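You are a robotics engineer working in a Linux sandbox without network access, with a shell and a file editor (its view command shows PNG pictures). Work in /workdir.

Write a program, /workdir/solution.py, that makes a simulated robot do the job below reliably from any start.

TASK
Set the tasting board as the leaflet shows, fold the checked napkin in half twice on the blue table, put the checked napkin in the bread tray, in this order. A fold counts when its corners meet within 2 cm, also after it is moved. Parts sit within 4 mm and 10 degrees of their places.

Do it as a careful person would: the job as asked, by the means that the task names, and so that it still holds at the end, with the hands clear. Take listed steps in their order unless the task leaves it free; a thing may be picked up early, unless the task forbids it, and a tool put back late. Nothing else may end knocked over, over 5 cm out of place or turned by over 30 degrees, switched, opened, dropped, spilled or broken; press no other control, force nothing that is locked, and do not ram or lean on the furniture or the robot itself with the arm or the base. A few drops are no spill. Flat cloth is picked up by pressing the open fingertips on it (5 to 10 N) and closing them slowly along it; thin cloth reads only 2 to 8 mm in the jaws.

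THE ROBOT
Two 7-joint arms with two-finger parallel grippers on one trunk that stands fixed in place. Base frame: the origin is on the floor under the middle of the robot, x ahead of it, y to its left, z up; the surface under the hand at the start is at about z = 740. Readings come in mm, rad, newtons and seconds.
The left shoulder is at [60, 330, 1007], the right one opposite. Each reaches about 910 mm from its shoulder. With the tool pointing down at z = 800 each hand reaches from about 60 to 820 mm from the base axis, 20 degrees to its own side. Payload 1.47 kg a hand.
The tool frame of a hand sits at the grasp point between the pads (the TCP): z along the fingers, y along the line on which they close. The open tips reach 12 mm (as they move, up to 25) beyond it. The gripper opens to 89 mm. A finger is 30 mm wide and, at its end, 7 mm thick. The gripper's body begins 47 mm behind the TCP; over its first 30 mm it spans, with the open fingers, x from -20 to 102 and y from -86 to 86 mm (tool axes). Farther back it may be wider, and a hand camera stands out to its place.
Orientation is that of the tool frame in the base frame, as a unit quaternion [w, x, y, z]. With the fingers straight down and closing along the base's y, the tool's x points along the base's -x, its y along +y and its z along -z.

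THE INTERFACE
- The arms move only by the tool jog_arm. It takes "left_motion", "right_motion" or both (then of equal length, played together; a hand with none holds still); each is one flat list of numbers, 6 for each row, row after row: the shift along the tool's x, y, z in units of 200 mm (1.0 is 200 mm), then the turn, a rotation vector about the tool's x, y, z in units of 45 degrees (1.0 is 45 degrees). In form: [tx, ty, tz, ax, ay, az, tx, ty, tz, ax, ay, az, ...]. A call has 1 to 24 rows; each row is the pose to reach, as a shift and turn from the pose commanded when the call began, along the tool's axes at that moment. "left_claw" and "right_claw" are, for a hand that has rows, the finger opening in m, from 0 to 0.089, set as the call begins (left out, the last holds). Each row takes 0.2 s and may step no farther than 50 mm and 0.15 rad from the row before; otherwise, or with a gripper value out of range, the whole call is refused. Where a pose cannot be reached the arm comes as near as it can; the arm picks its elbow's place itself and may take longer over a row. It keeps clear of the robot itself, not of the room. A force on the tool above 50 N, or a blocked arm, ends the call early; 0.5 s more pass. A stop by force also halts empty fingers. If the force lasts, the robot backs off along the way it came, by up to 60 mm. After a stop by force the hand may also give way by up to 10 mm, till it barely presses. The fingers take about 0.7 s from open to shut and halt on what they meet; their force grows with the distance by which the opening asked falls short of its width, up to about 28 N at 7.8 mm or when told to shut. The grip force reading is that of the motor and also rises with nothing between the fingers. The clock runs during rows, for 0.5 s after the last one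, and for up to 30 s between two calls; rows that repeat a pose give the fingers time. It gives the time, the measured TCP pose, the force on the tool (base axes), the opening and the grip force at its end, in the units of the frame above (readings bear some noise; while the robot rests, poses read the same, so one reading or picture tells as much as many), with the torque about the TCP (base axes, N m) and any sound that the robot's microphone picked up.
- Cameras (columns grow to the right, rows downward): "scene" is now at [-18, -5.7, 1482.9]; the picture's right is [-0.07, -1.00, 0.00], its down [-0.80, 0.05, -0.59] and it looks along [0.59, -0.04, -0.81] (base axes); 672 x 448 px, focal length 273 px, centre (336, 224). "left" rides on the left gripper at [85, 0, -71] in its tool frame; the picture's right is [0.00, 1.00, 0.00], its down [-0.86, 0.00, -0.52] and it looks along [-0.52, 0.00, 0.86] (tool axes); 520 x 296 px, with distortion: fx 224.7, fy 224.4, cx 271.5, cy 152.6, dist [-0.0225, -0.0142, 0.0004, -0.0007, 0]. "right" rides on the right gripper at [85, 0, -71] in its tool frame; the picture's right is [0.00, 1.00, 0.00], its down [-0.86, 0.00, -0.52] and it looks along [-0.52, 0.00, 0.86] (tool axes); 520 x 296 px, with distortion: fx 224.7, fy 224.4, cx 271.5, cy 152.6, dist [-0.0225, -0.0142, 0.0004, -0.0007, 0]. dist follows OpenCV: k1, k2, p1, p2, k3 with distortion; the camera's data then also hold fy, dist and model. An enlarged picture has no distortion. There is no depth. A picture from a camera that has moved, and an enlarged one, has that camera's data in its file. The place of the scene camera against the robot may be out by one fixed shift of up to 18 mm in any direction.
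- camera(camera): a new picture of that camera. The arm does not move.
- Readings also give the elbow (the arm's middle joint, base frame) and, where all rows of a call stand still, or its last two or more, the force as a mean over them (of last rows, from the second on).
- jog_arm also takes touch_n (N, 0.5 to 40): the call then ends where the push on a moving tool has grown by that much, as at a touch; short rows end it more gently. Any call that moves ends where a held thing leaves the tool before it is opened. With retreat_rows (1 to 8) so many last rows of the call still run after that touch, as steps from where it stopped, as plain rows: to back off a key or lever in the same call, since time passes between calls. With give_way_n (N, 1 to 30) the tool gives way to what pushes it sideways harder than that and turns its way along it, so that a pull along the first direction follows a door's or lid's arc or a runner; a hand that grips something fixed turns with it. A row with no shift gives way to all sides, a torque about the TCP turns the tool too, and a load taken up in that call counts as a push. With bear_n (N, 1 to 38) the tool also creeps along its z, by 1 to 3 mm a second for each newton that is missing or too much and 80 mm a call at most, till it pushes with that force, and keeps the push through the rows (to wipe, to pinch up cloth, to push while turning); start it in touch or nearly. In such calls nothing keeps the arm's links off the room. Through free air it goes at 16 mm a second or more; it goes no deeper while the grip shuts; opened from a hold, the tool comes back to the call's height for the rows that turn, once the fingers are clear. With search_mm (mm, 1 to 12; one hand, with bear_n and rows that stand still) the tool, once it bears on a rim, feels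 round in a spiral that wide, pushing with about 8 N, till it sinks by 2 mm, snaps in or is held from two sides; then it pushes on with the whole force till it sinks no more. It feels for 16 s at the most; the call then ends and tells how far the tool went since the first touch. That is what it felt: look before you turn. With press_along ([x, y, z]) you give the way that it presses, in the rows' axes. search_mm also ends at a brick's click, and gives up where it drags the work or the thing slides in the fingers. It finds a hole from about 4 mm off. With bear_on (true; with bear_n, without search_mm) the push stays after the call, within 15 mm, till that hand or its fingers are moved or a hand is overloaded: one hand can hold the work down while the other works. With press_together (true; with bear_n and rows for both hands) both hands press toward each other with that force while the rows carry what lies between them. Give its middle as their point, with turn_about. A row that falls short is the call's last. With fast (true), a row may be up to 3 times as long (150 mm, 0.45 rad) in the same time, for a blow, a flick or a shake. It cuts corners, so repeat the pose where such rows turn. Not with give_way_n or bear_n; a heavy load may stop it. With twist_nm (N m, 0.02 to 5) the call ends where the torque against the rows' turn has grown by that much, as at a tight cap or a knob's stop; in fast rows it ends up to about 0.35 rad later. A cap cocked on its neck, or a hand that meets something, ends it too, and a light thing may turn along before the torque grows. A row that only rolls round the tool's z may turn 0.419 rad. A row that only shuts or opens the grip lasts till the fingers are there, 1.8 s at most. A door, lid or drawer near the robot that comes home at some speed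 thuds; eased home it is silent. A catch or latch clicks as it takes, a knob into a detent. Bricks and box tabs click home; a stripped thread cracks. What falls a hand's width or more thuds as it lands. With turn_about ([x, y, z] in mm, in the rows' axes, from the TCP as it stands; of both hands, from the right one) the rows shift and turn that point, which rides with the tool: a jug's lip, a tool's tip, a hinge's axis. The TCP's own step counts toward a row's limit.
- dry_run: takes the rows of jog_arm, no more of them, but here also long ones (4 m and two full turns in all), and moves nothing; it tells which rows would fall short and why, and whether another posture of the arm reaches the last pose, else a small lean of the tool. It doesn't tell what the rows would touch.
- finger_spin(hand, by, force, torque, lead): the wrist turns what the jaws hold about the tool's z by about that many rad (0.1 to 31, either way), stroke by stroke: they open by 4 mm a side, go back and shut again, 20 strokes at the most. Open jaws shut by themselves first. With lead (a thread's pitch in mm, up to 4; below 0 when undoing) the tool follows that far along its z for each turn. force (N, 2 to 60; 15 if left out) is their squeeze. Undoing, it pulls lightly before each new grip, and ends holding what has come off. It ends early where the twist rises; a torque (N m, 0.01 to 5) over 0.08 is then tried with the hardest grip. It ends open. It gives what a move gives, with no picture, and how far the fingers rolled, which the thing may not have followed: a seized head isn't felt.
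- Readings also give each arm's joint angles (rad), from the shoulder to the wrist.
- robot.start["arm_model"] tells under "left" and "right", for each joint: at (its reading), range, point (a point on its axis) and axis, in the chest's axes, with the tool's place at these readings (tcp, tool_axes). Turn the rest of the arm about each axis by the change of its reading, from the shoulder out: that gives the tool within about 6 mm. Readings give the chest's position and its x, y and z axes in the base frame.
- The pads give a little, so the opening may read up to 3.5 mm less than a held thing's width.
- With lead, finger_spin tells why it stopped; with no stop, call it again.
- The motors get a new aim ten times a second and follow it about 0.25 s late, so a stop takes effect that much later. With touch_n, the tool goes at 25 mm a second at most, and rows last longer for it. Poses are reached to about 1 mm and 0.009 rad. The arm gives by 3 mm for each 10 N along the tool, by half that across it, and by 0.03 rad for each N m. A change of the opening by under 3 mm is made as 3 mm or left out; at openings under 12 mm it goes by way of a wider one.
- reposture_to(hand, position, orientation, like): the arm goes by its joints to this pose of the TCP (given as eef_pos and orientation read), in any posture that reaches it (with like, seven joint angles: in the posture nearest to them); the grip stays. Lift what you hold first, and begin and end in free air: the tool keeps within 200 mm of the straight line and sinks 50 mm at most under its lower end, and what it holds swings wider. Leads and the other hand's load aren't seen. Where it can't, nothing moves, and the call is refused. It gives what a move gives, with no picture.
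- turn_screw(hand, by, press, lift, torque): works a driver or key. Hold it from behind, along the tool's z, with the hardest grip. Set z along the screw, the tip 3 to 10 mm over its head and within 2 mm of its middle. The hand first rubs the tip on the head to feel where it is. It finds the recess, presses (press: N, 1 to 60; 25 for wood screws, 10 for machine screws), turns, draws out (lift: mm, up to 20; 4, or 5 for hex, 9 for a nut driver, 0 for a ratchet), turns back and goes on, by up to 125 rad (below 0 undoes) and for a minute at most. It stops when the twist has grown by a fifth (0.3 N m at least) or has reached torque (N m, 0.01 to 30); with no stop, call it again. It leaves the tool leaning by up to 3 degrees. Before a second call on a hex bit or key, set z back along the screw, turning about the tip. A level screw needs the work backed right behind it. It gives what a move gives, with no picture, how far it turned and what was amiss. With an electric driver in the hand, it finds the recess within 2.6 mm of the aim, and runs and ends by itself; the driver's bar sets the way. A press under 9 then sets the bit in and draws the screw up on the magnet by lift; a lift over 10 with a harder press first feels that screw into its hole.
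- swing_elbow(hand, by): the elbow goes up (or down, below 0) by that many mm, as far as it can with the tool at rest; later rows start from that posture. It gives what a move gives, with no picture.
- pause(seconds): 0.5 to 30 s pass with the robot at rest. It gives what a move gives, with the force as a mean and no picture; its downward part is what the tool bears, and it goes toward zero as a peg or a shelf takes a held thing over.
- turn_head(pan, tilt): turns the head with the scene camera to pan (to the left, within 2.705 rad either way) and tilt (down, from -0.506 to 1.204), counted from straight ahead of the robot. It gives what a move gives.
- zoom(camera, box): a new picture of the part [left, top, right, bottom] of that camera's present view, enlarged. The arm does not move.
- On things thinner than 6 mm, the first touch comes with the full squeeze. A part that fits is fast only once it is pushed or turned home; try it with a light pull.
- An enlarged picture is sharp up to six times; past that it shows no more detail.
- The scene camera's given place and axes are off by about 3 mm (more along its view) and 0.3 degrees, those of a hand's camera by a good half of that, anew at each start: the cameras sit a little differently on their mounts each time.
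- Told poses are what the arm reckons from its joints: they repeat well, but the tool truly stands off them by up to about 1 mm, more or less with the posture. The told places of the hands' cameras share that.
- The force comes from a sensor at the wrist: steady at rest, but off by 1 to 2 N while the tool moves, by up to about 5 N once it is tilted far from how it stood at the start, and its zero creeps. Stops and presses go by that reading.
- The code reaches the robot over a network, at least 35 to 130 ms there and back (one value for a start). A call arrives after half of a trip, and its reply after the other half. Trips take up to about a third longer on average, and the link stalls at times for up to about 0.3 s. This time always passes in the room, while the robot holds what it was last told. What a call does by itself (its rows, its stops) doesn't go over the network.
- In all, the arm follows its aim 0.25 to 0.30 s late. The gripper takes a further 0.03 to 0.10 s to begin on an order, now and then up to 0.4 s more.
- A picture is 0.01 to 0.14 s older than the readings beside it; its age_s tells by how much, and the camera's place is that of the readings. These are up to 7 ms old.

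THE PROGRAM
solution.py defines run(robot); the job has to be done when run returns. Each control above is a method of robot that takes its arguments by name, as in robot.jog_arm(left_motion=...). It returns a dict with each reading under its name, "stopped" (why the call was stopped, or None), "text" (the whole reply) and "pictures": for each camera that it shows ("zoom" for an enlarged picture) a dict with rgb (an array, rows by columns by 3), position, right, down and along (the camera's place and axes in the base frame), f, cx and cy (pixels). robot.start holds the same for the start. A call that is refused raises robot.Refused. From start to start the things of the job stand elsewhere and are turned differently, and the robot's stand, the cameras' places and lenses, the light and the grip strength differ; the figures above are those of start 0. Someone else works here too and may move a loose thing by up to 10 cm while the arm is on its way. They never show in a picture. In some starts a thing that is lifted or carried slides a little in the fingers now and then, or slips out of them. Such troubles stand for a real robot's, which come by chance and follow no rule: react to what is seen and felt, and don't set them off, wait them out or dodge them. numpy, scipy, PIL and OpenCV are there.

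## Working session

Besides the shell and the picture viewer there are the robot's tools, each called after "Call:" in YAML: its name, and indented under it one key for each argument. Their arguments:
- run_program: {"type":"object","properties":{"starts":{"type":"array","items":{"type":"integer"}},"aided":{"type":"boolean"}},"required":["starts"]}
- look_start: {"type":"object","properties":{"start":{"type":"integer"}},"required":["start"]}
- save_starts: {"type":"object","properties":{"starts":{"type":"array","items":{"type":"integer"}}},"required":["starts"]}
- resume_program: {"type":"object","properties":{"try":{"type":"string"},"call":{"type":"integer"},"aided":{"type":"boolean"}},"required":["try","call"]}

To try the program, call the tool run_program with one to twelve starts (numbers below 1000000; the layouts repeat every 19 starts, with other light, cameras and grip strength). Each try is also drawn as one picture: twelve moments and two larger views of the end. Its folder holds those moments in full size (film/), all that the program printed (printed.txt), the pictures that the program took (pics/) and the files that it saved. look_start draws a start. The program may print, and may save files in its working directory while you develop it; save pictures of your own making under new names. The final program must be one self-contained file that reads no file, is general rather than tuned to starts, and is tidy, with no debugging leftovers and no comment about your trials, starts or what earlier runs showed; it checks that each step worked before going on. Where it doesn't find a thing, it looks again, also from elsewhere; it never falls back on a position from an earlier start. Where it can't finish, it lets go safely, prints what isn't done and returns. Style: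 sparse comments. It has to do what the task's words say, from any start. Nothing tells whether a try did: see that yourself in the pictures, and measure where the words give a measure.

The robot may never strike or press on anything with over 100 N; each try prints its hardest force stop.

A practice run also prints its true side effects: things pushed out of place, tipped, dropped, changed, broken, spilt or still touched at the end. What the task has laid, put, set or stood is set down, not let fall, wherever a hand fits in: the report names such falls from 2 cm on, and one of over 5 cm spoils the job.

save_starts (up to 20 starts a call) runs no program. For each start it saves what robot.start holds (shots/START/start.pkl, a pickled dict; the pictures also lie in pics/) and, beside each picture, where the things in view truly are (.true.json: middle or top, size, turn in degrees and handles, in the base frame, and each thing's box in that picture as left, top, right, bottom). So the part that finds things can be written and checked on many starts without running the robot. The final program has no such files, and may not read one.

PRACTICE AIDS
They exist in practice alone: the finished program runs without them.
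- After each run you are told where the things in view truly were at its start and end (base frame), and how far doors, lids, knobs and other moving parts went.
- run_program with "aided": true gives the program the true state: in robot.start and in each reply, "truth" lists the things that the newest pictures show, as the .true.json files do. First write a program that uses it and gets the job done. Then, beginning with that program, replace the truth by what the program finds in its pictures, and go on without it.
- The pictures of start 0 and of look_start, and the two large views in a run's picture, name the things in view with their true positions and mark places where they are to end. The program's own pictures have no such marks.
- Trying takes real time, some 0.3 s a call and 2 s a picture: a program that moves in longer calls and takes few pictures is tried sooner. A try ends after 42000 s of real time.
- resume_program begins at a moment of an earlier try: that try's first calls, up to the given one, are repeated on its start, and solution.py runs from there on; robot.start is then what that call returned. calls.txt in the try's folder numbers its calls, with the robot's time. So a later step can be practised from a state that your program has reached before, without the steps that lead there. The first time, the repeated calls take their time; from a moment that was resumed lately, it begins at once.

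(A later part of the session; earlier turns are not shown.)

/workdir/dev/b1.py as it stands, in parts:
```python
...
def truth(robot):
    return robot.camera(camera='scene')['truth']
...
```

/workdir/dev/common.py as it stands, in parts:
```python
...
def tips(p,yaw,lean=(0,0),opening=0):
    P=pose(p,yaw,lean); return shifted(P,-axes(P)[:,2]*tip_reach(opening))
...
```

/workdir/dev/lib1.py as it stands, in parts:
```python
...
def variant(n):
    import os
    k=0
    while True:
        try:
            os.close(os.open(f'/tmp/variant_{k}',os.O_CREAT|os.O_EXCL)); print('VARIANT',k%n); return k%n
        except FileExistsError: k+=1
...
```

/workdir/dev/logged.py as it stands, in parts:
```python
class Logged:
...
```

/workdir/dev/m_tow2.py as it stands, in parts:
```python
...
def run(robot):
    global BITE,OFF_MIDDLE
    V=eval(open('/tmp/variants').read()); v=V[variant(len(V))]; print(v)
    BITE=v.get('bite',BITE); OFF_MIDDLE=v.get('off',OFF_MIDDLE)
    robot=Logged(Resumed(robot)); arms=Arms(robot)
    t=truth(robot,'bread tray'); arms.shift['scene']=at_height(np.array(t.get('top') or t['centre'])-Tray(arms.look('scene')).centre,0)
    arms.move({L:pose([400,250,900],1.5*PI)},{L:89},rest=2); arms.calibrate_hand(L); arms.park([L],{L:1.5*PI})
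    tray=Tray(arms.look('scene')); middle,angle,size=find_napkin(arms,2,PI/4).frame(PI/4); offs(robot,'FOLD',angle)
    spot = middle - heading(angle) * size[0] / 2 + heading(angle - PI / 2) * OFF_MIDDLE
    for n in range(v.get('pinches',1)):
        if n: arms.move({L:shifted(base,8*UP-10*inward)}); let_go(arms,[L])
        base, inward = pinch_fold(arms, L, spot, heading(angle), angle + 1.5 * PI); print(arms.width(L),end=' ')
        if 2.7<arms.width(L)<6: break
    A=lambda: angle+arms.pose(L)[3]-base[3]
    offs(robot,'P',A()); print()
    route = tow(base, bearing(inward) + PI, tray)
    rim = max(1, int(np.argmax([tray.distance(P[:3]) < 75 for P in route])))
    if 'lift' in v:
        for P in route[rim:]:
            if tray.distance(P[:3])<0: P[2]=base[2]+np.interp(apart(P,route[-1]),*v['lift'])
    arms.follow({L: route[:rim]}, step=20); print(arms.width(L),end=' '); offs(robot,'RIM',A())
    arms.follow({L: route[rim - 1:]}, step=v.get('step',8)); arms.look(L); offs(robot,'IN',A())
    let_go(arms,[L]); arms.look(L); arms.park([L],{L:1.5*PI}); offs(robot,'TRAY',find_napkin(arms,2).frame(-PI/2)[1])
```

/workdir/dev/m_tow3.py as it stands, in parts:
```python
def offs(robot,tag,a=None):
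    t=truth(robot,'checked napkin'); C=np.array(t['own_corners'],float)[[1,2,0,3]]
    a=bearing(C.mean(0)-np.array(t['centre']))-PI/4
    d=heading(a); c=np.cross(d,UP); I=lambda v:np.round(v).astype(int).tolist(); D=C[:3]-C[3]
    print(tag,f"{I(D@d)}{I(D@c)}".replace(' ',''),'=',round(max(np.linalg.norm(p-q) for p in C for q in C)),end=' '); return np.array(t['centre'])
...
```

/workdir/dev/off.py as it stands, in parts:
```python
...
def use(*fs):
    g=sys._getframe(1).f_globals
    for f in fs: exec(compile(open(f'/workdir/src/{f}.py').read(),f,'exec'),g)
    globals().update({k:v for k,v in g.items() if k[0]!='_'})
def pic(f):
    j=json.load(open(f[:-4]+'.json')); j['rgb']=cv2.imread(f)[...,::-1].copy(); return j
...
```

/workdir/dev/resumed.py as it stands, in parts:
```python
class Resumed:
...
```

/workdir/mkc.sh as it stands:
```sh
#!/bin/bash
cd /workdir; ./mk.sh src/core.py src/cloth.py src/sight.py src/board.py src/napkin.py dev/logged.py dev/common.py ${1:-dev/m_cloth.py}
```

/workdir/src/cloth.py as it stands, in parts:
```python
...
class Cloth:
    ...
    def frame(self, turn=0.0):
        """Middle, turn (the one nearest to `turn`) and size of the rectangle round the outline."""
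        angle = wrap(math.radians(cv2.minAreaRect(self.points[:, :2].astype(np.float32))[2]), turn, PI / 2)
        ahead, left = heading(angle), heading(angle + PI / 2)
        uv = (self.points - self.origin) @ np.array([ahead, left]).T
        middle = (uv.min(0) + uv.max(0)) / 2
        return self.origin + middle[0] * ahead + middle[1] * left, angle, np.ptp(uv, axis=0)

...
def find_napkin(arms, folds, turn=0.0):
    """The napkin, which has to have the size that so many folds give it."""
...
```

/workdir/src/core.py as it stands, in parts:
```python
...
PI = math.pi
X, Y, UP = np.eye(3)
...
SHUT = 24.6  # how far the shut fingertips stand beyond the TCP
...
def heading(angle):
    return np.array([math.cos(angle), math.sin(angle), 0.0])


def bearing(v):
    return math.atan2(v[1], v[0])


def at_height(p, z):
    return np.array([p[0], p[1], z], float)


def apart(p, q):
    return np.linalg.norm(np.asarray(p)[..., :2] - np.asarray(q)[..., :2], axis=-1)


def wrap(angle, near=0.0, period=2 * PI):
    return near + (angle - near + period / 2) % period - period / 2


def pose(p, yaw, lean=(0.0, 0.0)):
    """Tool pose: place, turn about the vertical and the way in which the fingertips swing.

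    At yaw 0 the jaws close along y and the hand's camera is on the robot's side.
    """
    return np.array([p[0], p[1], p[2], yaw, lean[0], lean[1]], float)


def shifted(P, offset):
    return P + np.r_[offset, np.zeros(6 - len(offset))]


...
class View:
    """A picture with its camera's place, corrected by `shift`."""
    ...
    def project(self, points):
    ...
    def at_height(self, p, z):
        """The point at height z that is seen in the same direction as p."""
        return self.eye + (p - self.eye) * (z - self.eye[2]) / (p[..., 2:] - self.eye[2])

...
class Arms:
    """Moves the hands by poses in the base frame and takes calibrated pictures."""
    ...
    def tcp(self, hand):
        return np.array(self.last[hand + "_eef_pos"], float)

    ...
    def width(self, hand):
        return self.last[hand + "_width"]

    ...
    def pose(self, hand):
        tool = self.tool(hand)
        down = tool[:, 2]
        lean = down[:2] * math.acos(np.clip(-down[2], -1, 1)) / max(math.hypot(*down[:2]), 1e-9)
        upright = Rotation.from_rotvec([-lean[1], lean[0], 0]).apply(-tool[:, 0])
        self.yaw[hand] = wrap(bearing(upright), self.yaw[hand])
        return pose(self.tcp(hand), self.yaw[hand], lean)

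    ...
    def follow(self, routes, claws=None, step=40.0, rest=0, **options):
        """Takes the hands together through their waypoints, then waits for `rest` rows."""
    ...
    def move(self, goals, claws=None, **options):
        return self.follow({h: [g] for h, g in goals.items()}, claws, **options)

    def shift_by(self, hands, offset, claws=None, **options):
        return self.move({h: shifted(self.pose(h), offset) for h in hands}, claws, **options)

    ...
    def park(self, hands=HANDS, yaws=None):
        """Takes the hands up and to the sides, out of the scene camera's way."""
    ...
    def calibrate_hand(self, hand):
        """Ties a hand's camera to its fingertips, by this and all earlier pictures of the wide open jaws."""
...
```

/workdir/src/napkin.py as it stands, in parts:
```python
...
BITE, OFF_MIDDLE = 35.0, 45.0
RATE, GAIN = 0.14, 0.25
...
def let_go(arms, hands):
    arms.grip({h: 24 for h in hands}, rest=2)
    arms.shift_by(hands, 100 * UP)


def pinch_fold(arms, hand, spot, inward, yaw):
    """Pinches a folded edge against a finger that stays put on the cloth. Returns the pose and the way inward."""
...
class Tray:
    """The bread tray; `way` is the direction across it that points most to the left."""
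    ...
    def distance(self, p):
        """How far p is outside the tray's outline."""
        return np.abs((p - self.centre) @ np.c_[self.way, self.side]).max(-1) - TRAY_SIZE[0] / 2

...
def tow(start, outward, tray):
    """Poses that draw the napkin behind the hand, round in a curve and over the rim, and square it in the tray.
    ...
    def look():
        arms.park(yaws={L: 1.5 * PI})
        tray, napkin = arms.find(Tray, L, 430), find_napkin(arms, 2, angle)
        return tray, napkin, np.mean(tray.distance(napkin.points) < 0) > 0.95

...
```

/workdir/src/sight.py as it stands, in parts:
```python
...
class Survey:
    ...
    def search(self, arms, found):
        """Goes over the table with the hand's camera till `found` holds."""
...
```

View /workdir/pics/m.png

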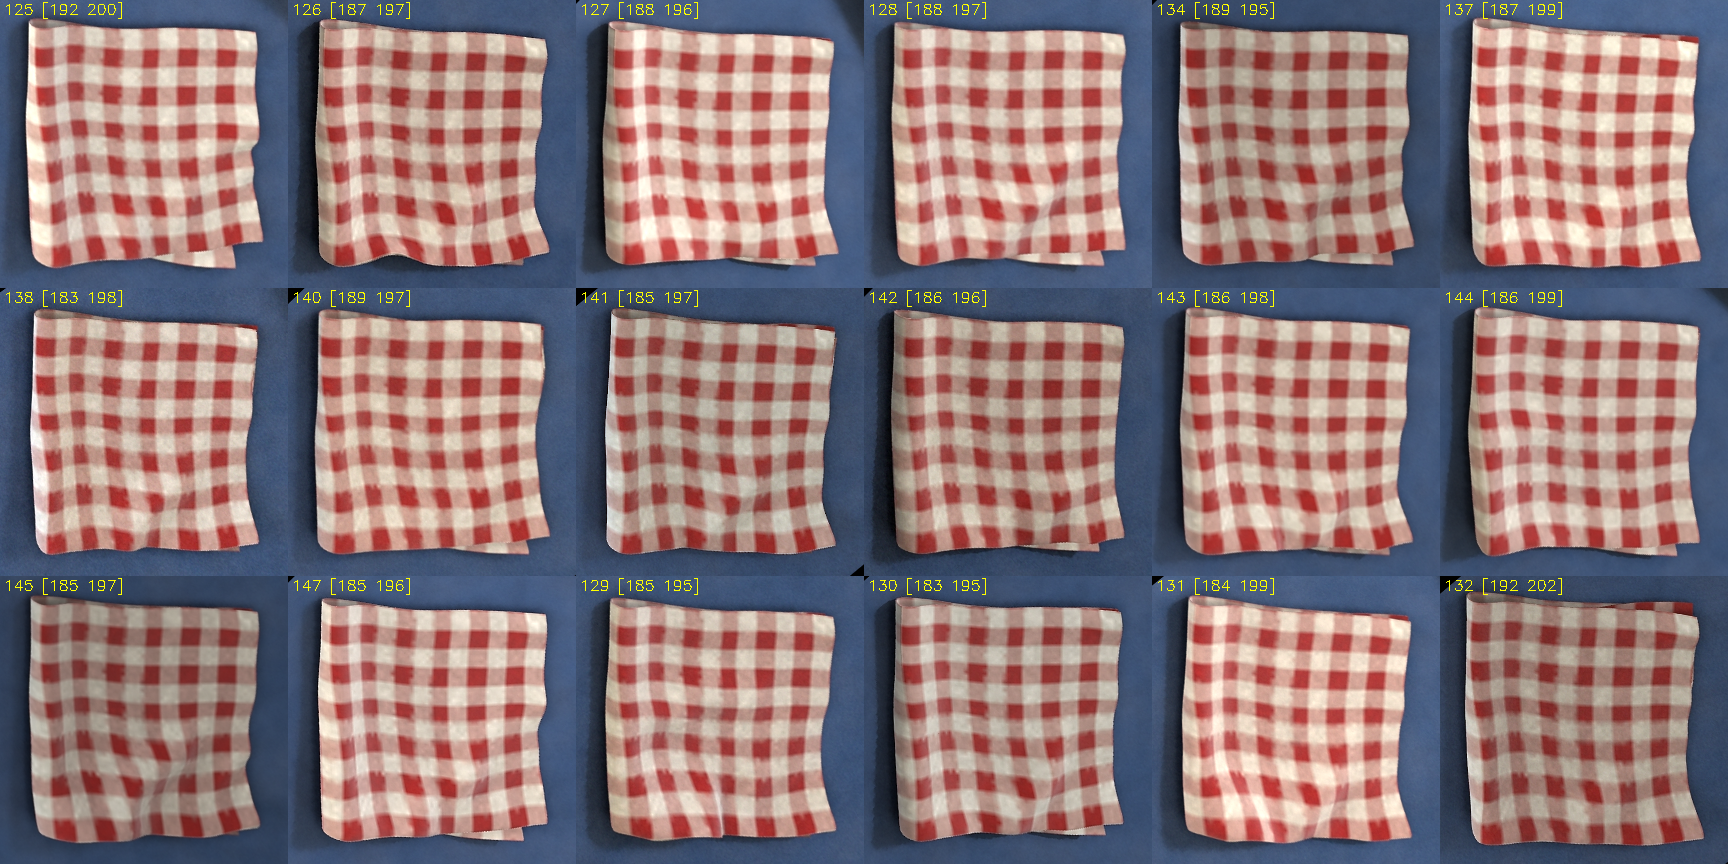

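```bash
cd /workdir && cat > dev/m_tow5.py <<'E'


def run(robot):
    robot=Logged(Resumed(robot)); arms=Arms(robot); arms.asked[L]=0; arms.yaw[L]=1.75*PI
    def snap():
        p=arms.tcp(L)-15*UP; arms.look(L,[p+20*UP,p-20*UP],30); arms.look('scene',p,40)
    snap()
    arms.shift_by([L],40*UP+25*heading(1.4*PI),step=8); snap()
    print(arms.width(L))
E
./mkc.sh dev/m_tow5.py
```

```text
(no output)
```

Call:
resume_program:
  try: "125_start144"
  call: 362

```text
start 144: the program ran to its end; ended at 493 s after 9 calls; force stops 0; side effects: bread napkin is still touched; picture: runs/132_start144/film.png
truly, at the start (base frame, mm): beer tasting board middle [638.0, -420.0, 751.0], turned -88.0 degrees; tasting glass middle [423.0, -342.0, 784.0], turned 39.0 degrees; wheat beer card middle [320.0, -458.0, 770.0], turned -90.0 degrees; tasting glass middle [270.0, -293.0, 784.0], turned 65.0 degrees; pale beer card middle [320.0, -326.0, 770.0], turned -90.0 degrees; tasting glass middle [250.0, -419.0, 784.0], turned -108.0 degrees; amber beer card middle [320.0, -524.0, 770.0], turned -90.0 degrees; tasting glass middle [407.0, -505.0, 784.0], turned 98.0 degrees; hoppy beer card middle [320.0, -392.0, 770.0], turned -90.0 degrees; checked napkin middle [496.0, -57.0, 740.0], its own corners [[314.0, 133.0, 741.0], [309.0, -230.0, 741.0], [669.0, -241.0, 741.0], [673.0, 122.0, 741.0]], 100% lying open; blue table top [595.0, -80.0, 740.0], turned -90.0 degrees; bread tray top [525.0, 330.0, 745.0], turned -78.0 degrees; bread tray middle [525.0, 330.0, 755.0], turned -78.0 degrees
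truly, at the end (base frame, mm): beer tasting board middle [638.0, -420.0, 751.0], turned -88.0 degrees; tasting glass middle [650.0, -310.0, 793.0], turned 39.0 degrees; wheat beer card middle [592.0, -313.0, 774.0], turned -88.0 degrees; tasting glass middle [652.0, -382.0, 793.0], turned 25.0 degrees; pale beer card middle [595.0, -386.0, 774.0], turned -88.0 degrees; tasting glass middle [655.0, -454.0, 793.0], turned -108.0 degrees; amber beer card middle [600.0, -458.0, 774.0], turned -88.0 degrees; tasting glass middle [657.0, -526.0, 793.0], turned 97.0 degrees; hoppy beer card middle [600.0, -529.0, 774.0], turned -88.0 degrees; checked napkin middle [561.0, -4.0, 755.0], its own corners [[551.0, 117.0, 742.0], [554.0, 115.0, 743.0], [545.0, 113.0, 744.0], [548.0, 104.0, 741.0]], 23% lying open; leaflet middle [833.0, -358.0, 873.0], turned -91.0 degrees; bread tray middle [525.0, 330.0, 755.0], turned -78.0 degrees
6.8
```

Call:
resume_program:
  try: "125_start147"
  call: 380

```text
start 147: the program ran to its end; ended at 538 s after 9 calls; force stops 0; side effects: bread napkin is still touched; picture: runs/133_start147/film.png
truly, at the start (base frame, mm): beer tasting board middle [657.0, -221.0, 751.0], turned -80.0 degrees; tasting glass middle [494.0, -111.0, 784.0], turned 54.0 degrees; wheat beer card middle [370.0, -258.0, 770.0], turned -90.0 degrees; tasting glass middle [312.0, -174.0, 784.0], turned -94.0 degrees; pale beer card middle [370.0, -125.0, 770.0], turned -90.0 degrees; tasting glass middle [333.0, -453.0, 784.0], turned 179.0 degrees; amber beer card middle [370.0, -324.0, 770.0], turned -90.0 degrees; tasting glass middle [489.0, -415.0, 784.0], turned -59.0 degrees; hoppy beer card middle [370.0, -192.0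, 770.0], turned -90.0 degrees; checked napkin middle [507.0, 146.0, 740.0], its own corners [[312.0, 323.0, 741.0], [333.0, -39.0, 741.0], [693.0, -25.0, 741.0], [671.0, 338.0, 741.0]], 100% lying open; blue table top [645.0, 120.0, 740.0], turned -90.0 degrees; bread tray top [541.0, 522.0, 745.0], turned -97.0 degrees; bread tray middle [541.0, 522.0, 755.0], turned -97.0 degrees
truly, at the end (base frame, mm): beer tasting board middle [657.0, -221.0, 751.0], turned -80.0 degrees; tasting glass middle [654.0, -111.0, 793.0], turned 54.0 degrees; wheat beer card middle [596.0, -122.0, 774.0], turned -80.0 degrees; tasting glass middle [667.0, -181.0, 793.0], turned -144.0 degrees; pale beer card middle [610.0, -193.0, 774.0], turned -80.0 degrees; tasting glass middle [680.0, -255.0, 793.0], turned 178.0 degrees; amber beer card middle [622.0, -263.0, 774.0], turned -80.0 degrees; tasting glass middle [693.0, -323.0, 793.0], turned -59.0 degrees; hoppy beer card middle [636.0, -334.0, 774.0], turned -80.0 degrees; checked napkin middle [589.0, 121.0, 753.0], its own corners [[565.0, 238.0, 742.0], [571.0, 240.0, 742.0], [562.0, 240.0, 744.0], [564.0, 226.0, 741.0]], 25% lying open; blue table top [645.0, 120.0, 740.0], turned -90.0 degrees; leaflet middle [858.0, -238.0, 873.0], turned -88.0 degrees
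11.2
```

```bash
cd /workdir && python3 - <<'E'
import cv2,glob,numpy as np
rows=[]
for r in ('132_start144','133_start147'):
    ims=[cv2.imread(f) for f in sorted(glob.glob(f'runs/{r}/pics/*zoom.png'))[-4:]]
    rows.append(np.hstack([cv2.resize(i[:,(i.shape[1]-i.shape[0])//2:][:,:i.shape[0]],(400,400),interpolation=cv2.INTER_CUBIC) for i in ims]))
cv2.imwrite('pics/m.png',np.clip(np.vstack(rows)*1.3,0,255))
E
```

```text
[ WARN:0@0.118] global loadsave.cpp:1063 imwrite_ Unsupported depth image for selected encoder is fallbacked to CV_8U.
```

View /workdir/pics/m.png

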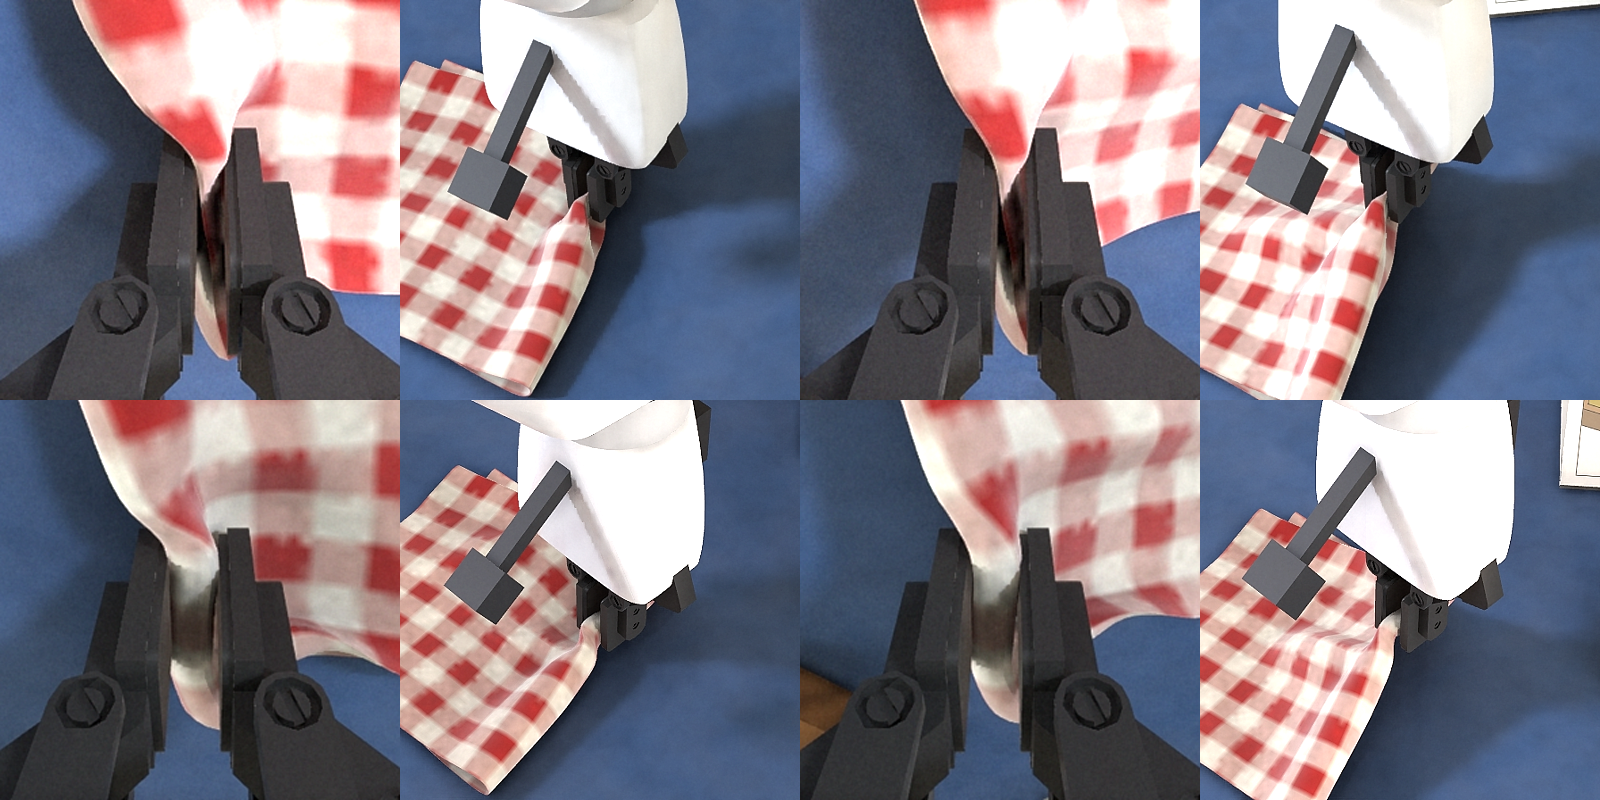

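```bash
cd /workdir; cat > dev/m_tow4.py <<'E'


def offs(robot,tag,full=False):
    t=truth(robot,'checked napkin'); C=np.array(t['own_corners'],float)[[1,2,0,3]]
    a=bearing(C.mean(0)-np.array(t['centre']))-PI/4
    d=heading(a); c=np.cross(d,UP); I=lambda v:np.round(v).astype(int).tolist(); D=C[:3]-C[3]
    print(f"{I(D@d)}{I(D@c)}={round(max(np.linalg.norm(p-q) for p in C for q in C))}".replace(' ','') if full else I(D@d)[1],end=' '); return np.array(t['centre'])
def run(robot):
    global RATE,GAIN,BITE,OFF_MIDDLE
    V=eval(open('/tmp/variants').read()); v=V[variant(len(V))]; print(v)
    robot=Logged(Resumed(robot)); arms=Arms(robot); BITE=v.get('bite',BITE); OFF_MIDDLE=v.get('off',OFF_MIDDLE)
    def snap(tag,full=False): arms.look('scene',offs(robot,tag,full),150)
    if arms.width(L)<14:
        arms.asked[L]=0; arms.yaw[L]=1.75*PI; base=shifted(arms.pose(L),-7*UP); t=truth(robot,'bread tray'); outward=base[3]-PI/2
    else:
        t=truth(robot,'bread tray'); arms.shift['scene']=at_height(np.array(t.get('top') or t['centre'])-Tray(arms.look('scene')).centre,0)
        arms.move({L:pose([400,250,900],1.5*PI)},{L:89},rest=2); arms.calibrate_hand(L); arms.park([L],{L:1.5*PI})
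        middle,angle,size=find_napkin(arms,2,PI/4).frame(PI/4); offs(robot,'',True)
        spot = middle - heading(angle) * size[0] / 2 + heading(angle - PI / 2) * OFF_MIDDLE
        base, inward = pinch_fold(arms, L, spot, heading(angle), angle + 1.5 * PI); outward=bearing(inward)+PI
        p=arms.tcp(L)-15*UP; arms.look(L,[p+20*UP,p-20*UP],30)
    tray=Tray.__new__(Tray); tray.centre=at_height(t.get('top') or t['centre'],770)
    tray.way=heading(wrap(math.radians(t['yaw']),PI/2,PI/2)); tray.side=np.cross(UP,tray.way)
    print('w',arms.width(L),end=' '); snap('P',True)
    route=tow(base,outward,tray); rim=max(1,int(np.argmax([tray.distance(P[:3])<75 for P in route])))
    for i,P in enumerate(route):
        lift=P[2]-base[2]; share=np.clip((lift-20)/30,0,1); tip=P[:3]-SHUT*UP+share*(v.get('lift',50)-50)*UP
        inward=heading(outward+PI+P[3]-base[3])
        route[i]=tips(tip,P[3]+v.get('twist',0)*min(1,i/rim),share*(v.get('lean',0)*inward+v.get('roll',0)*np.cross(UP,inward)))
    cuts=[0,*np.linspace(rim,len(route),7).round().astype(int)]
    for a,b in zip(cuts,cuts[1:]):
        arms.follow({L:route[a:b]},step=v.get('step',8)); snap(b)
    print('w',arms.width(L),end=' ')
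    let_go(arms,[L]); arms.park([L],{L:1.5*PI}); snap('END',True)
E
rm -f /tmp/variant_*; echo "[dict(lift=85),dict(lean=.5),dict(twist=-.35)]" > /tmp/variants; ./mkc.sh dev/m_tow4.py
```

```text
(no output)
```

Call:
resume_program:
  try: "125_start144"
  call: 362
  aided: true

```text
start 144: the program ran to its end; ended at 527 s after 35 calls; force stops 0; side effects: none; picture: runs/134_start144/film.png
truly, at the start (base frame, mm): beer tasting board middle [638.0, -420.0, 751.0], turned -88.0 degrees; tasting glass middle [423.0, -342.0, 784.0], turned 39.0 degrees; wheat beer card middle [320.0, -458.0, 770.0], turned -90.0 degrees; tasting glass middle [270.0, -293.0, 784.0], turned 65.0 degrees; pale beer card middle [320.0, -326.0, 770.0], turned -90.0 degrees; tasting glass middle [250.0, -419.0, 784.0], turned -108.0 degrees; amber beer card middle [320.0, -524.0, 770.0], turned -90.0 degrees; tasting glass middle [407.0, -505.0, 784.0], turned 98.0 degrees; hoppy beer card middle [320.0, -392.0, 770.0], turned -90.0 degrees; checked napkin middle [496.0, -57.0, 740.0], its own corners [[314.0, 133.0, 741.0], [309.0, -230.0, 741.0], [669.0, -241.0, 741.0], [673.0, 122.0, 741.0]], 100% lying open; blue table top [595.0, -80.0, 740.0], turned -90.0 degrees; bread tray top [525.0, 330.0, 745.0], turned -78.0 degrees; bread tray middle [525.0, 330.0, 755.0], turned -78.0 degrees
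truly, at the end (base frame, mm): beer tasting board middle [638.0, -420.0, 751.0], turned -88.0 degrees; tasting glass middle [650.0, -310.0, 793.0], turned 39.0 degrees; wheat beer card middle [592.0, -313.0, 774.0], turned -88.0 degrees; tasting glass middle [652.0, -382.0, 793.0], turned 25.0 degrees; pale beer card middle [595.0, -386.0, 774.0], turned -88.0 degrees; tasting glass middle [655.0, -454.0, 793.0], turned -108.0 degrees; amber beer card middle [600.0, -458.0, 774.0], turned -88.0 degrees; tasting glass middle [657.0, -526.0, 793.0], turned 97.0 degrees; hoppy beer card middle [600.0, -529.0, 774.0], turned -88.0 degrees; checked napkin middle [515.0, 332.0, 748.0], its own corners [[619.0, 256.0, 747.0], [614.0, 257.0, 748.0], [624.0, 291.0, 748.0], [615.0, 267.0, 746.0]], 27% lying open; blue table top [595.0, -80.0, 740.0], turned -90.0 degrees; bread tray top [525.0, 330.0, 745.0], turned -78.0 degrees; domed lid middle [480.0, 785.0, 748.0], turned -90.0 degrees; domed lid middle [570.0, 785.0, 748.0], turned -90.0 degrees; bread tray middle [525.0, 330.0, 755.0], turned -78.0 degrees
{'lift': 85}
w 6.8 [13,8,12][-3,-9,-6]=13 7 8 1 -16 -19 -22 -22 w 3.2 [10,-21,12][3,-14,-1]=35
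```

Call:
resume_program:
  try: "125_start144"
  call: 362
  aided: true

```text
start 144: the program ran to its end; ended at 527 s after 35 calls; force stops 0; side effects: none; picture: runs/135_start144/film.png
truly, at the start (base frame, mm): beer tasting board middle [638.0, -420.0, 751.0], turned -88.0 degrees; tasting glass middle [423.0, -342.0, 784.0], turned 39.0 degrees; wheat beer card middle [320.0, -458.0, 770.0], turned -90.0 degrees; tasting glass middle [270.0, -293.0, 784.0], turned 65.0 degrees; pale beer card middle [320.0, -326.0, 770.0], turned -90.0 degrees; tasting glass middle [250.0, -419.0, 784.0], turned -108.0 degrees; amber beer card middle [320.0, -524.0, 770.0], turned -90.0 degrees; tasting glass middle [407.0, -505.0, 784.0], turned 98.0 degrees; hoppy beer card middle [320.0, -392.0, 770.0], turned -90.0 degrees; checked napkin middle [496.0, -57.0, 740.0], its own corners [[314.0, 133.0, 741.0], [309.0, -230.0, 741.0], [669.0, -241.0, 741.0], [673.0, 122.0, 741.0]], 100% lying open; blue table top [595.0, -80.0, 740.0], turned -90.0 degrees; bread tray top [525.0, 330.0, 745.0], turned -78.0 degrees; bread tray middle [525.0, 330.0, 755.0], turned -78.0 degrees
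truly, at the end (base frame, mm): beer tasting board middle [638.0, -420.0, 751.0], turned -88.0 degrees; tasting glass middle [650.0, -310.0, 793.0], turned 39.0 degrees; wheat beer card middle [592.0, -313.0, 774.0], turned -88.0 degrees; tasting glass middle [652.0, -382.0, 793.0], turned 25.0 degrees; pale beer card middle [595.0, -386.0, 774.0], turned -88.0 degrees; tasting glass middle [655.0, -454.0, 793.0], turned -108.0 degrees; amber beer card middle [600.0, -458.0, 774.0], turned -88.0 degrees; tasting glass middle [657.0, -526.0, 793.0], turned 97.0 degrees; hoppy beer card middle [600.0, -529.0, 774.0], turned -88.0 degrees; checked napkin middle [515.0, 333.0, 748.0], its own corners [[618.0, 253.0, 747.0], [613.0, 257.0, 748.0], [622.0, 293.0, 747.0], [614.0, 263.0, 746.0]], 27% lying open; blue table top [595.0, -80.0, 740.0], turned -90.0 degrees; bread tray top [525.0, 330.0, 745.0], turned -78.0 degrees; domed lid middle [480.0, 785.0, 748.0], turned -90.0 degrees; domed lid middle [570.0, 785.0, 748.0], turned -90.0 degrees; bread tray middle [525.0, 330.0, 755.0], turned -78.0 degrees
{'lean': 0.5}
w 6.8 [13,8,12][-3,-9,-6]=13 7 9 -1 -20 -27 -10 -28 w 3.2 [6,-28,11][2,-14,-2]=40
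```

Call:
resume_program:
  try: "125_start144"
  call: 362
  aided: true

```text
start 144: the program ran to its end; ended at 528 s after 35 calls; force stops 0; side effects: none; picture: runs/136_start144/film.png
truly, at the start (base frame, mm): beer tasting board middle [638.0, -420.0, 751.0], turned -88.0 degrees; tasting glass middle [423.0, -342.0, 784.0], turned 39.0 degrees; wheat beer card middle [320.0, -458.0, 770.0], turned -90.0 degrees; tasting glass middle [270.0, -293.0, 784.0], turned 65.0 degrees; pale beer card middle [320.0, -326.0, 770.0], turned -90.0 degrees; tasting glass middle [250.0, -419.0, 784.0], turned -108.0 degrees; amber beer card middle [320.0, -524.0, 770.0], turned -90.0 degrees; tasting glass middle [407.0, -505.0, 784.0], turned 98.0 degrees; hoppy beer card middle [320.0, -392.0, 770.0], turned -90.0 degrees; checked napkin middle [496.0, -57.0, 740.0], its own corners [[314.0, 133.0, 741.0], [309.0, -230.0, 741.0], [669.0, -241.0, 741.0], [673.0, 122.0, 741.0]], 100% lying open; blue table top [595.0, -80.0, 740.0], turned -90.0 degrees; bread tray top [525.0, 330.0, 745.0], turned -78.0 degrees; bread tray middle [525.0, 330.0, 755.0], turned -78.0 degrees
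truly, at the end (base frame, mm): beer tasting board middle [638.0, -420.0, 751.0], turned -88.0 degrees; tasting glass middle [650.0, -310.0, 793.0], turned 39.0 degrees; wheat beer card middle [592.0, -313.0, 774.0], turned -88.0 degrees; tasting glass middle [652.0, -382.0, 793.0], turned 25.0 degrees; pale beer card middle [595.0, -386.0, 774.0], turned -88.0 degrees; tasting glass middle [655.0, -454.0, 793.0], turned -108.0 degrees; amber beer card middle [600.0, -458.0, 774.0], turned -88.0 degrees; tasting glass middle [657.0, -526.0, 793.0], turned 97.0 degrees; hoppy beer card middle [600.0, -529.0, 774.0], turned -88.0 degrees; checked napkin middle [506.0, 322.0, 748.0], its own corners [[596.0, 229.0, 747.0], [590.0, 231.0, 748.0], [597.0, 250.0, 749.0], [594.0, 241.0, 746.0]], 25% lying open; blue table top [595.0, -80.0, 740.0], turned -90.0 degrees; bread tray top [525.0, 330.0, 745.0], turned -78.0 degrees; domed lid middle [480.0, 785.0, 748.0], turned -90.0 degrees; domed lid middle [570.0, 785.0, 748.0], turned -90.0 degrees; bread tray middle [525.0, 330.0, 755.0], turned -78.0 degrees
{'twist': -0.35}
w 6.8 [13,8,12][-3,-9,-6]=13 8 8 5 -2 -5 -4 -9 w 3.2 [10,-9,12][4,-3,-2]=21
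```

```bash
cd /workdir; rm -f /tmp/variant_*; echo "[dict(twist=-.65),dict(lean=-.4),dict(lift=36)]" > /tmp/variants
```

```text
(no output)
```

Call:
resume_program:
  try: "125_start144"
  call: 362
  aided: true

```text
start 144: the program ran to its end; ended at 528 s after 35 calls; force stops 0; side effects: none; picture: runs/137_start144/film.png
truly, at the start (base frame, mm): beer tasting board middle [638.0, -420.0, 751.0], turned -88.0 degrees; tasting glass middle [423.0, -342.0, 784.0], turned 39.0 degrees; wheat beer card middle [320.0, -458.0, 770.0], turned -90.0 degrees; tasting glass middle [270.0, -293.0, 784.0], turned 65.0 degrees; pale beer card middle [320.0, -326.0, 770.0], turned -90.0 degrees; tasting glass middle [250.0, -419.0, 784.0], turned -108.0 degrees; amber beer card middle [320.0, -524.0, 770.0], turned -90.0 degrees; tasting glass middle [407.0, -505.0, 784.0], turned 98.0 degrees; hoppy beer card middle [320.0, -392.0, 770.0], turned -90.0 degrees; checked napkin middle [496.0, -57.0, 740.0], its own corners [[314.0, 133.0, 741.0], [309.0, -230.0, 741.0], [669.0, -241.0, 741.0], [673.0, 122.0, 741.0]], 100% lying open; blue table top [595.0, -80.0, 740.0], turned -90.0 degrees; bread tray top [525.0, 330.0, 745.0], turned -78.0 degrees; bread tray middle [525.0, 330.0, 755.0], turned -78.0 degrees
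truly, at the end (base frame, mm): beer tasting board middle [638.0, -420.0, 751.0], turned -88.0 degrees; tasting glass middle [650.0, -310.0, 793.0], turned 39.0 degrees; wheat beer card middle [592.0, -313.0, 774.0], turned -88.0 degrees; tasting glass middle [652.0, -382.0, 793.0], turned 25.0 degrees; pale beer card middle [595.0, -386.0, 774.0], turned -88.0 degrees; tasting glass middle [655.0, -454.0, 793.0], turned -108.0 degrees; amber beer card middle [600.0, -458.0, 774.0], turned -88.0 degrees; tasting glass middle [657.0, -526.0, 793.0], turned 97.0 degrees; hoppy beer card middle [600.0, -529.0, 774.0], turned -88.0 degrees; checked napkin middle [503.0, 334.0, 750.0], its own corners [[590.0, 242.0, 747.0], [583.0, 243.0, 748.0], [588.0, 250.0, 750.0], [591.0, 255.0, 746.0]], 25% lying open; blue table top [595.0, -80.0, 740.0], turned -90.0 degrees; bread tray top [525.0, 330.0, 745.0], turned -78.0 degrees; domed lid middle [480.0, 785.0, 748.0], turned -90.0 degrees; domed lid middle [570.0, 785.0, 748.0], turned -90.0 degrees; bread tray middle [525.0, 330.0, 755.0], turned -78.0 degrees
{'twist': -0.65}
w 6.8 [13,8,12][-3,-9,-6]=13 8 8 5 2 7 4 5 w 3.2 [12,5,13][8,3,1]=15
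```

Call:
resume_program:
  try: "125_start144"
  call: 362
  aided: true

```text
start 144: the program ran to its end; ended at 525 s after 34 calls; force stops 0; side effects: none; picture: runs/138_start144/film.png
truly, at the start (base frame, mm): beer tasting board middle [638.0, -420.0, 751.0], turned -88.0 degrees; tasting glass middle [423.0, -342.0, 784.0], turned 39.0 degrees; wheat beer card middle [320.0, -458.0, 770.0], turned -90.0 degrees; tasting glass middle [270.0, -293.0, 784.0], turned 65.0 degrees; pale beer card middle [320.0, -326.0, 770.0], turned -90.0 degrees; tasting glass middle [250.0, -419.0, 784.0], turned -108.0 degrees; amber beer card middle [320.0, -524.0, 770.0], turned -90.0 degrees; tasting glass middle [407.0, -505.0, 784.0], turned 98.0 degrees; hoppy beer card middle [320.0, -392.0, 770.0], turned -90.0 degrees; checked napkin middle [496.0, -57.0, 740.0], its own corners [[314.0, 133.0, 741.0], [309.0, -230.0, 741.0], [669.0, -241.0, 741.0], [673.0, 122.0, 741.0]], 100% lying open; blue table top [595.0, -80.0, 740.0], turned -90.0 degrees; bread tray top [525.0, 330.0, 745.0], turned -78.0 degrees; bread tray middle [525.0, 330.0, 755.0], turned -78.0 degrees
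truly, at the end (base frame, mm): beer tasting board middle [638.0, -420.0, 751.0], turned -88.0 degrees; tasting glass middle [650.0, -310.0, 793.0], turned 39.0 degrees; wheat beer card middle [592.0, -313.0, 774.0], turned -88.0 degrees; tasting glass middle [652.0, -382.0, 793.0], turned 25.0 degrees; pale beer card middle [595.0, -386.0, 774.0], turned -88.0 degrees; tasting glass middle [655.0, -454.0, 793.0], turned -108.0 degrees; amber beer card middle [600.0, -458.0, 774.0], turned -88.0 degrees; tasting glass middle [657.0, -526.0, 793.0], turned 97.0 degrees; hoppy beer card middle [600.0, -529.0, 774.0], turned -88.0 degrees; checked napkin middle [515.0, 330.0, 748.0], its own corners [[619.0, 254.0, 747.0], [615.0, 255.0, 748.0], [614.0, 277.0, 749.0], [615.0, 265.0, 746.0]], 26% lying open; blue table top [595.0, -80.0, 740.0], turned -90.0 degrees; bread tray top [525.0, 330.0, 745.0], turned -78.0 degrees; domed lid middle [480.0, 785.0, 748.0], turned -90.0 degrees; domed lid middle [570.0, 785.0, 748.0], turned -90.0 degrees; bread tray middle [525.0, 330.0, 755.0], turned -78.0 degrees
{'lean': -0.4}
w 6.8 [13,8,12][-3,-9,-6]=13 7 8 2 -5 -6 -5 -11 w 3.2 [10,-12,12][2,-1,-2]=24
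```

Call:
resume_program:
  try: "125_start144"
  call: 362
  aided: true

```text
start 144: the program ran to its end; ended at 526 s after 35 calls; force stops 0; side effects: none; picture: runs/139_start144/film.png
truly, at the start (base frame, mm): beer tasting board middle [638.0, -420.0, 751.0], turned -88.0 degrees; tasting glass middle [423.0, -342.0, 784.0], turned 39.0 degrees; wheat beer card middle [320.0, -458.0, 770.0], turned -90.0 degrees; tasting glass middle [270.0, -293.0, 784.0], turned 65.0 degrees; pale beer card middle [320.0, -326.0, 770.0], turned -90.0 degrees; tasting glass middle [250.0, -419.0, 784.0], turned -108.0 degrees; amber beer card middle [320.0, -524.0, 770.0], turned -90.0 degrees; tasting glass middle [407.0, -505.0, 784.0], turned 98.0 degrees; hoppy beer card middle [320.0, -392.0, 770.0], turned -90.0 degrees; checked napkin middle [496.0, -57.0, 740.0], its own corners [[314.0, 133.0, 741.0], [309.0, -230.0, 741.0], [669.0, -241.0, 741.0], [673.0, 122.0, 741.0]], 100% lying open; blue table top [595.0, -80.0, 740.0], turned -90.0 degrees; bread tray top [525.0, 330.0, 745.0], turned -78.0 degrees; bread tray middle [525.0, 330.0, 755.0], turned -78.0 degrees
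truly, at the end (base frame, mm): beer tasting board middle [638.0, -420.0, 751.0], turned -88.0 degrees; tasting glass middle [650.0, -310.0, 793.0], turned 39.0 degrees; wheat beer card middle [592.0, -313.0, 774.0], turned -88.0 degrees; tasting glass middle [652.0, -382.0, 793.0], turned 25.0 degrees; pale beer card middle [595.0, -386.0, 774.0], turned -88.0 degrees; tasting glass middle [655.0, -454.0, 793.0], turned -108.0 degrees; amber beer card middle [600.0, -458.0, 774.0], turned -88.0 degrees; tasting glass middle [657.0, -526.0, 793.0], turned 97.0 degrees; hoppy beer card middle [600.0, -529.0, 774.0], turned -88.0 degrees; checked napkin middle [516.0, 330.0, 748.0], its own corners [[621.0, 256.0, 747.0], [616.0, 257.0, 748.0], [620.0, 280.0, 748.0], [617.0, 265.0, 746.0]], 26% lying open; blue table top [595.0, -80.0, 740.0], turned -90.0 degrees; bread tray top [525.0, 332.0, 745.0], turned -78.0 degrees; domed lid middle [480.0, 785.0, 748.0], turned -90.0 degrees; domed lid middle [570.0, 785.0, 748.0], turned -90.0 degrees; bread tray middle [525.0, 332.0, 755.0], turned -78.0 degrees
{'lift': 36}
w 6.8 [13,8,12][-3,-9,-6]=13 7 9 -2 -8 -12 -7 -14 w 3.2 [8,-14,10][3,-6,-2]=24
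```

```bash
cd /workdir && cat > dev/t_stages.py <<'E'
import cv2,glob,numpy as np,sys
rows=[]
for r in sys.argv[1:]:
    fs=sorted(glob.glob(f'/workdir/runs/{r}_*/pics/*zoom.png'))[-7:]; ims=[cv2.imread(f) for f in fs[1:5]+fs[-1:]]
    rows.append(np.hstack([cv2.resize(i[:,60:-60],(380,308),interpolation=cv2.INTER_AREA) for i in ims]))
cv2.imwrite('/workdir/pics/m.png',np.clip(np.vstack(rows)*1.2,0,255).astype(np.uint8))
E
python3 dev/t_stages.py 137 138 139
```

```text
(no output)
```

View /workdir/pics/m.png

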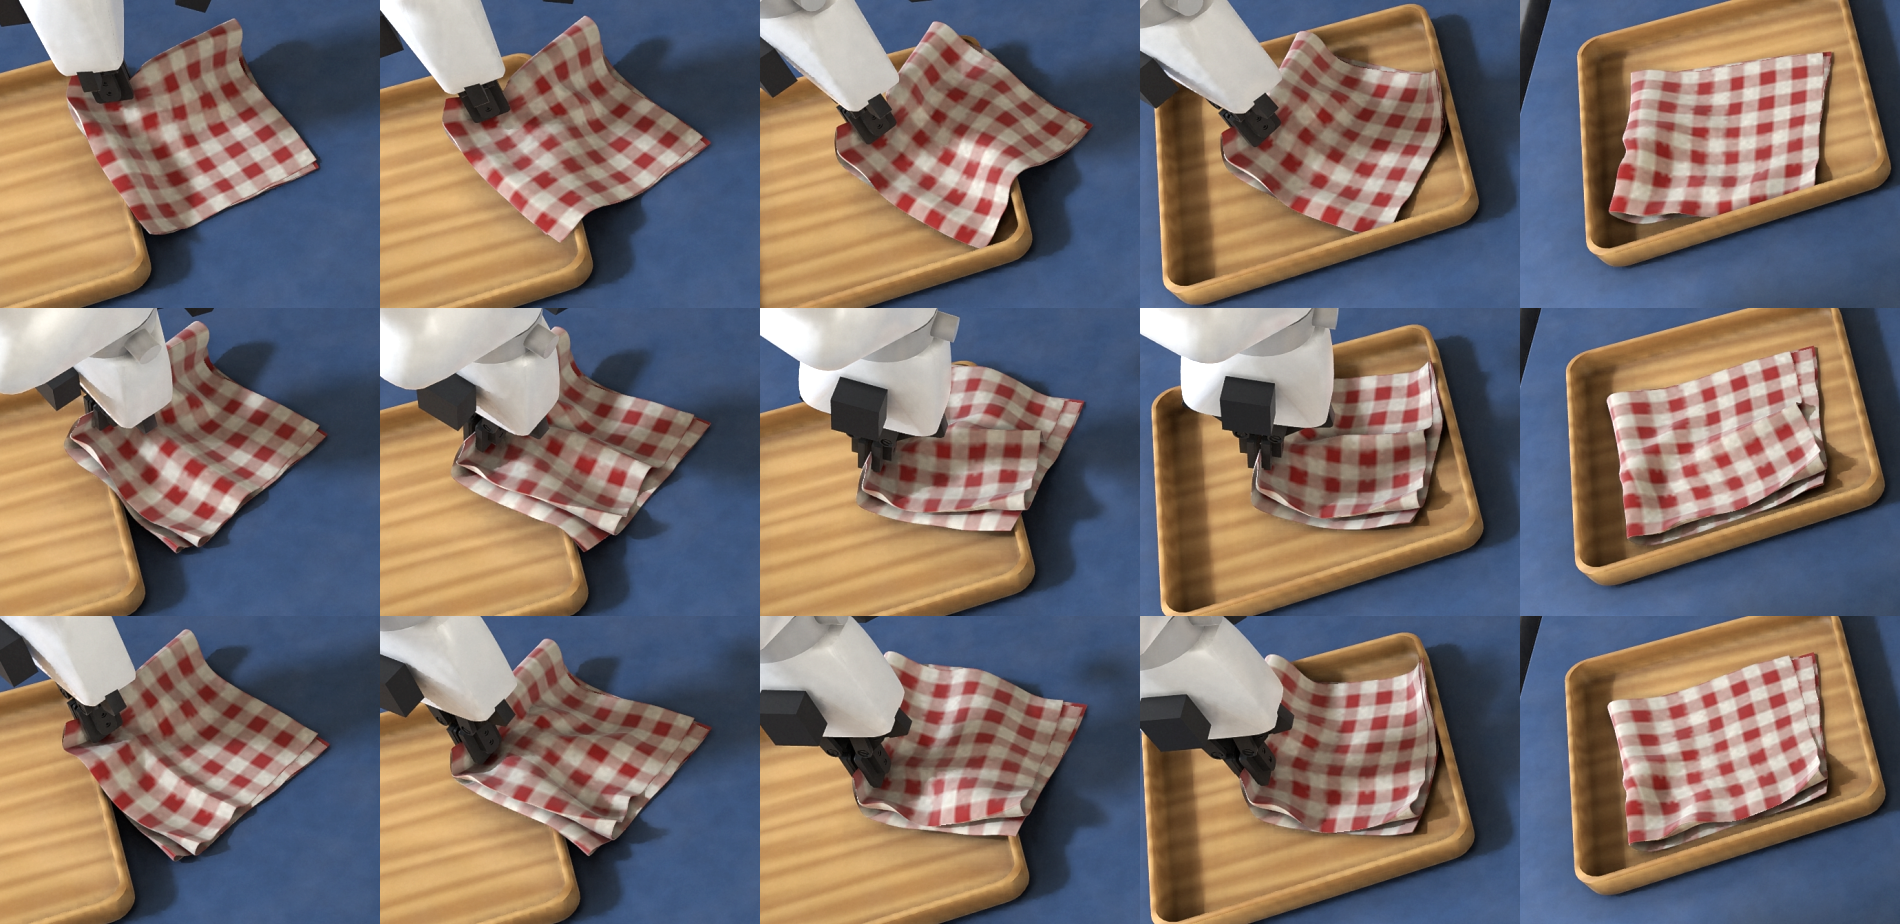

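```bash
cd /workdir; ls runs/137_start144/ runs/137_start144/pics | head -14; cut -c1-200 runs/137_start144/calls.txt | tail -4; cat dev/logged.py; cat runs/137_start144/log.txt | cut -c1-100 | sed -n 5,16p
```

```text
runs/137_start144/:
calls.txt
film
film.png
log.txt
pics
printed.txt
solution.py

runs/137_start144/pics:
406_scene.json
406_scene.png
407_left.json
407_left.png
394 526.8 s jog_arm
395 528.2 s reposture_to
396 528.3 s camera
397 528.4 s zoom


class Logged:
    def __init__(s, robot):
        s.r = robot; s.f = open('log.txt', 'w'); s.n = 0; s.start = robot.start; s.Refused = robot.Refused
    def __getattr__(s, k):
        fn = getattr(s.r, k)
        def call(**a):
            import sys
            fr = sys._getframe(1); names = []
            while fr and len(names) < 4 and fr.f_code.co_name != 'run':
                if fr.f_code.co_name not in ('play', 'follow', 'move', 'shift_by', '<lambda>', 'attempt', '<listcomp>', '<dictcomp>'): names.append(fr.f_code.co_name)
                fr = fr.f_back
            r = fn(**a); s.n += 1
            t = f"{s.n} {k[:6]} {'<'.join(names)}"
            for h in ('left', 'right'):
                if h + '_motion' in a and h + '_eef_pos' in r:
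                    t += f" | {h[0]} {np.round(r[h+'_eef_pos'],1).tolist()} F{np.round(r[h+'_wrist_force'],1).tolist()} w{r[h+'_width']}"
            if r.get('stopped'): t += ' STOP ' + r['stopped'][:70]
            s.f.write(t + '\n'); s.f.flush()
            return r
        return call
5 jog_ar  | l [468.7, 95.4, 787.4] F[-0.2, 0.0, -0.1] w2.8
6 camera truth<offs<snap
7 zoom look<snap
8 jog_ar  | l [579.3, 142.8, 802.1] F[-0.2, 0.1, -0.1] w2.8
9 camera truth<offs<snap
10 zoom look<snap
11 jog_ar  | l [596.3, 202.0, 816.5] F[-0.5, -0.1, -0.1] w2.8
12 camera truth<offs<snap
13 zoom look<snap
14 jog_ar  | l [583.7, 258.4, 818.0] F[0.1, -0.2, 0.1] w2.8
15 camera truth<offs<snap
16 zoom look<snap
```

```bash
cd /workdir && cat > dev/t_lag.py <<'E'
import sys,re; sys.path.insert(0,'/workdir/dev')
from off import *
from scipy.optimize import least_squares
use('core','cloth','sight','board','napkin')
tray=Tray.__new__(Tray); tray.centre=np.array([525,330,770.]); tray.way=heading(math.radians(102)); tray.side=np.cross(UP,tray.way)
base=pose([566.5,-44.2,767],1.75*PI); route=tow(base,1.25*PI,tray)
for run in sys.argv[1:]:
    d=glob.glob(f'/workdir/runs/{run}_*')[0]; sc=View(pic(sorted(glob.glob(d+'/pics/*scene.png'))[0])); hand=base[:3]; Z=iter(sorted(glob.glob(d+'/pics/*zoom.png'))); out=[]
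    for l in open(d+'/log.txt'):
        m=re.search(r'\| l (\[.*?\])',l)
        if m and 'park' not in l: hand=np.array(eval(m.group(1)))
        if ' zoom ' in l:
            v=View(pic(next(Z))); mid=(np.array(v.rgb.shape[1::-1])/2-v.centre)/v.focus*sc.focus+sc.centre
            def f(c):
                uv=sc.project(np.r_[c,755]+150*np.array([X+Y,X-Y,Y-X,-X-Y])); return (uv.min(0)+uv.max(0))/2-mid-.25
            c=least_squares(f,[500,100]).x; P=min([base]+route,key=lambda P:apart(P,hand))
            out.append(f"{math.degrees(P[3]-PI/2):.0f}:{math.degrees(wrap(bearing(hand[:2]-c)-P[3]+PI/2)):.0f}/{apart(hand,c):.0f}")
    print(run,*out,c.round())
E
python3 dev/t_lag.py 139 138 136 137
```

```text
139 225:48/73 113:41/61 32:47/59 41:40/66 60:40/69 80:43/72 88:35/69 110:30/75 110:27/74 [511. 328.]
138 225:48/73 113:40/57 32:57/52 39:54/52 60:53/59 80:53/63 87:46/56 110:30/76 110:26/74 [511. 326.]
136 225:48/73 113:26/58 32:31/58 41:31/57 60:34/64 80:34/67 88:31/64 110:20/75 110:17/75 [501. 319.]
137 225:48/73 113:13/57 32:15/58 41:29/56 60:29/59 80:28/60 88:23/58 110:22/65 110:24/63 [502. 334.]
```

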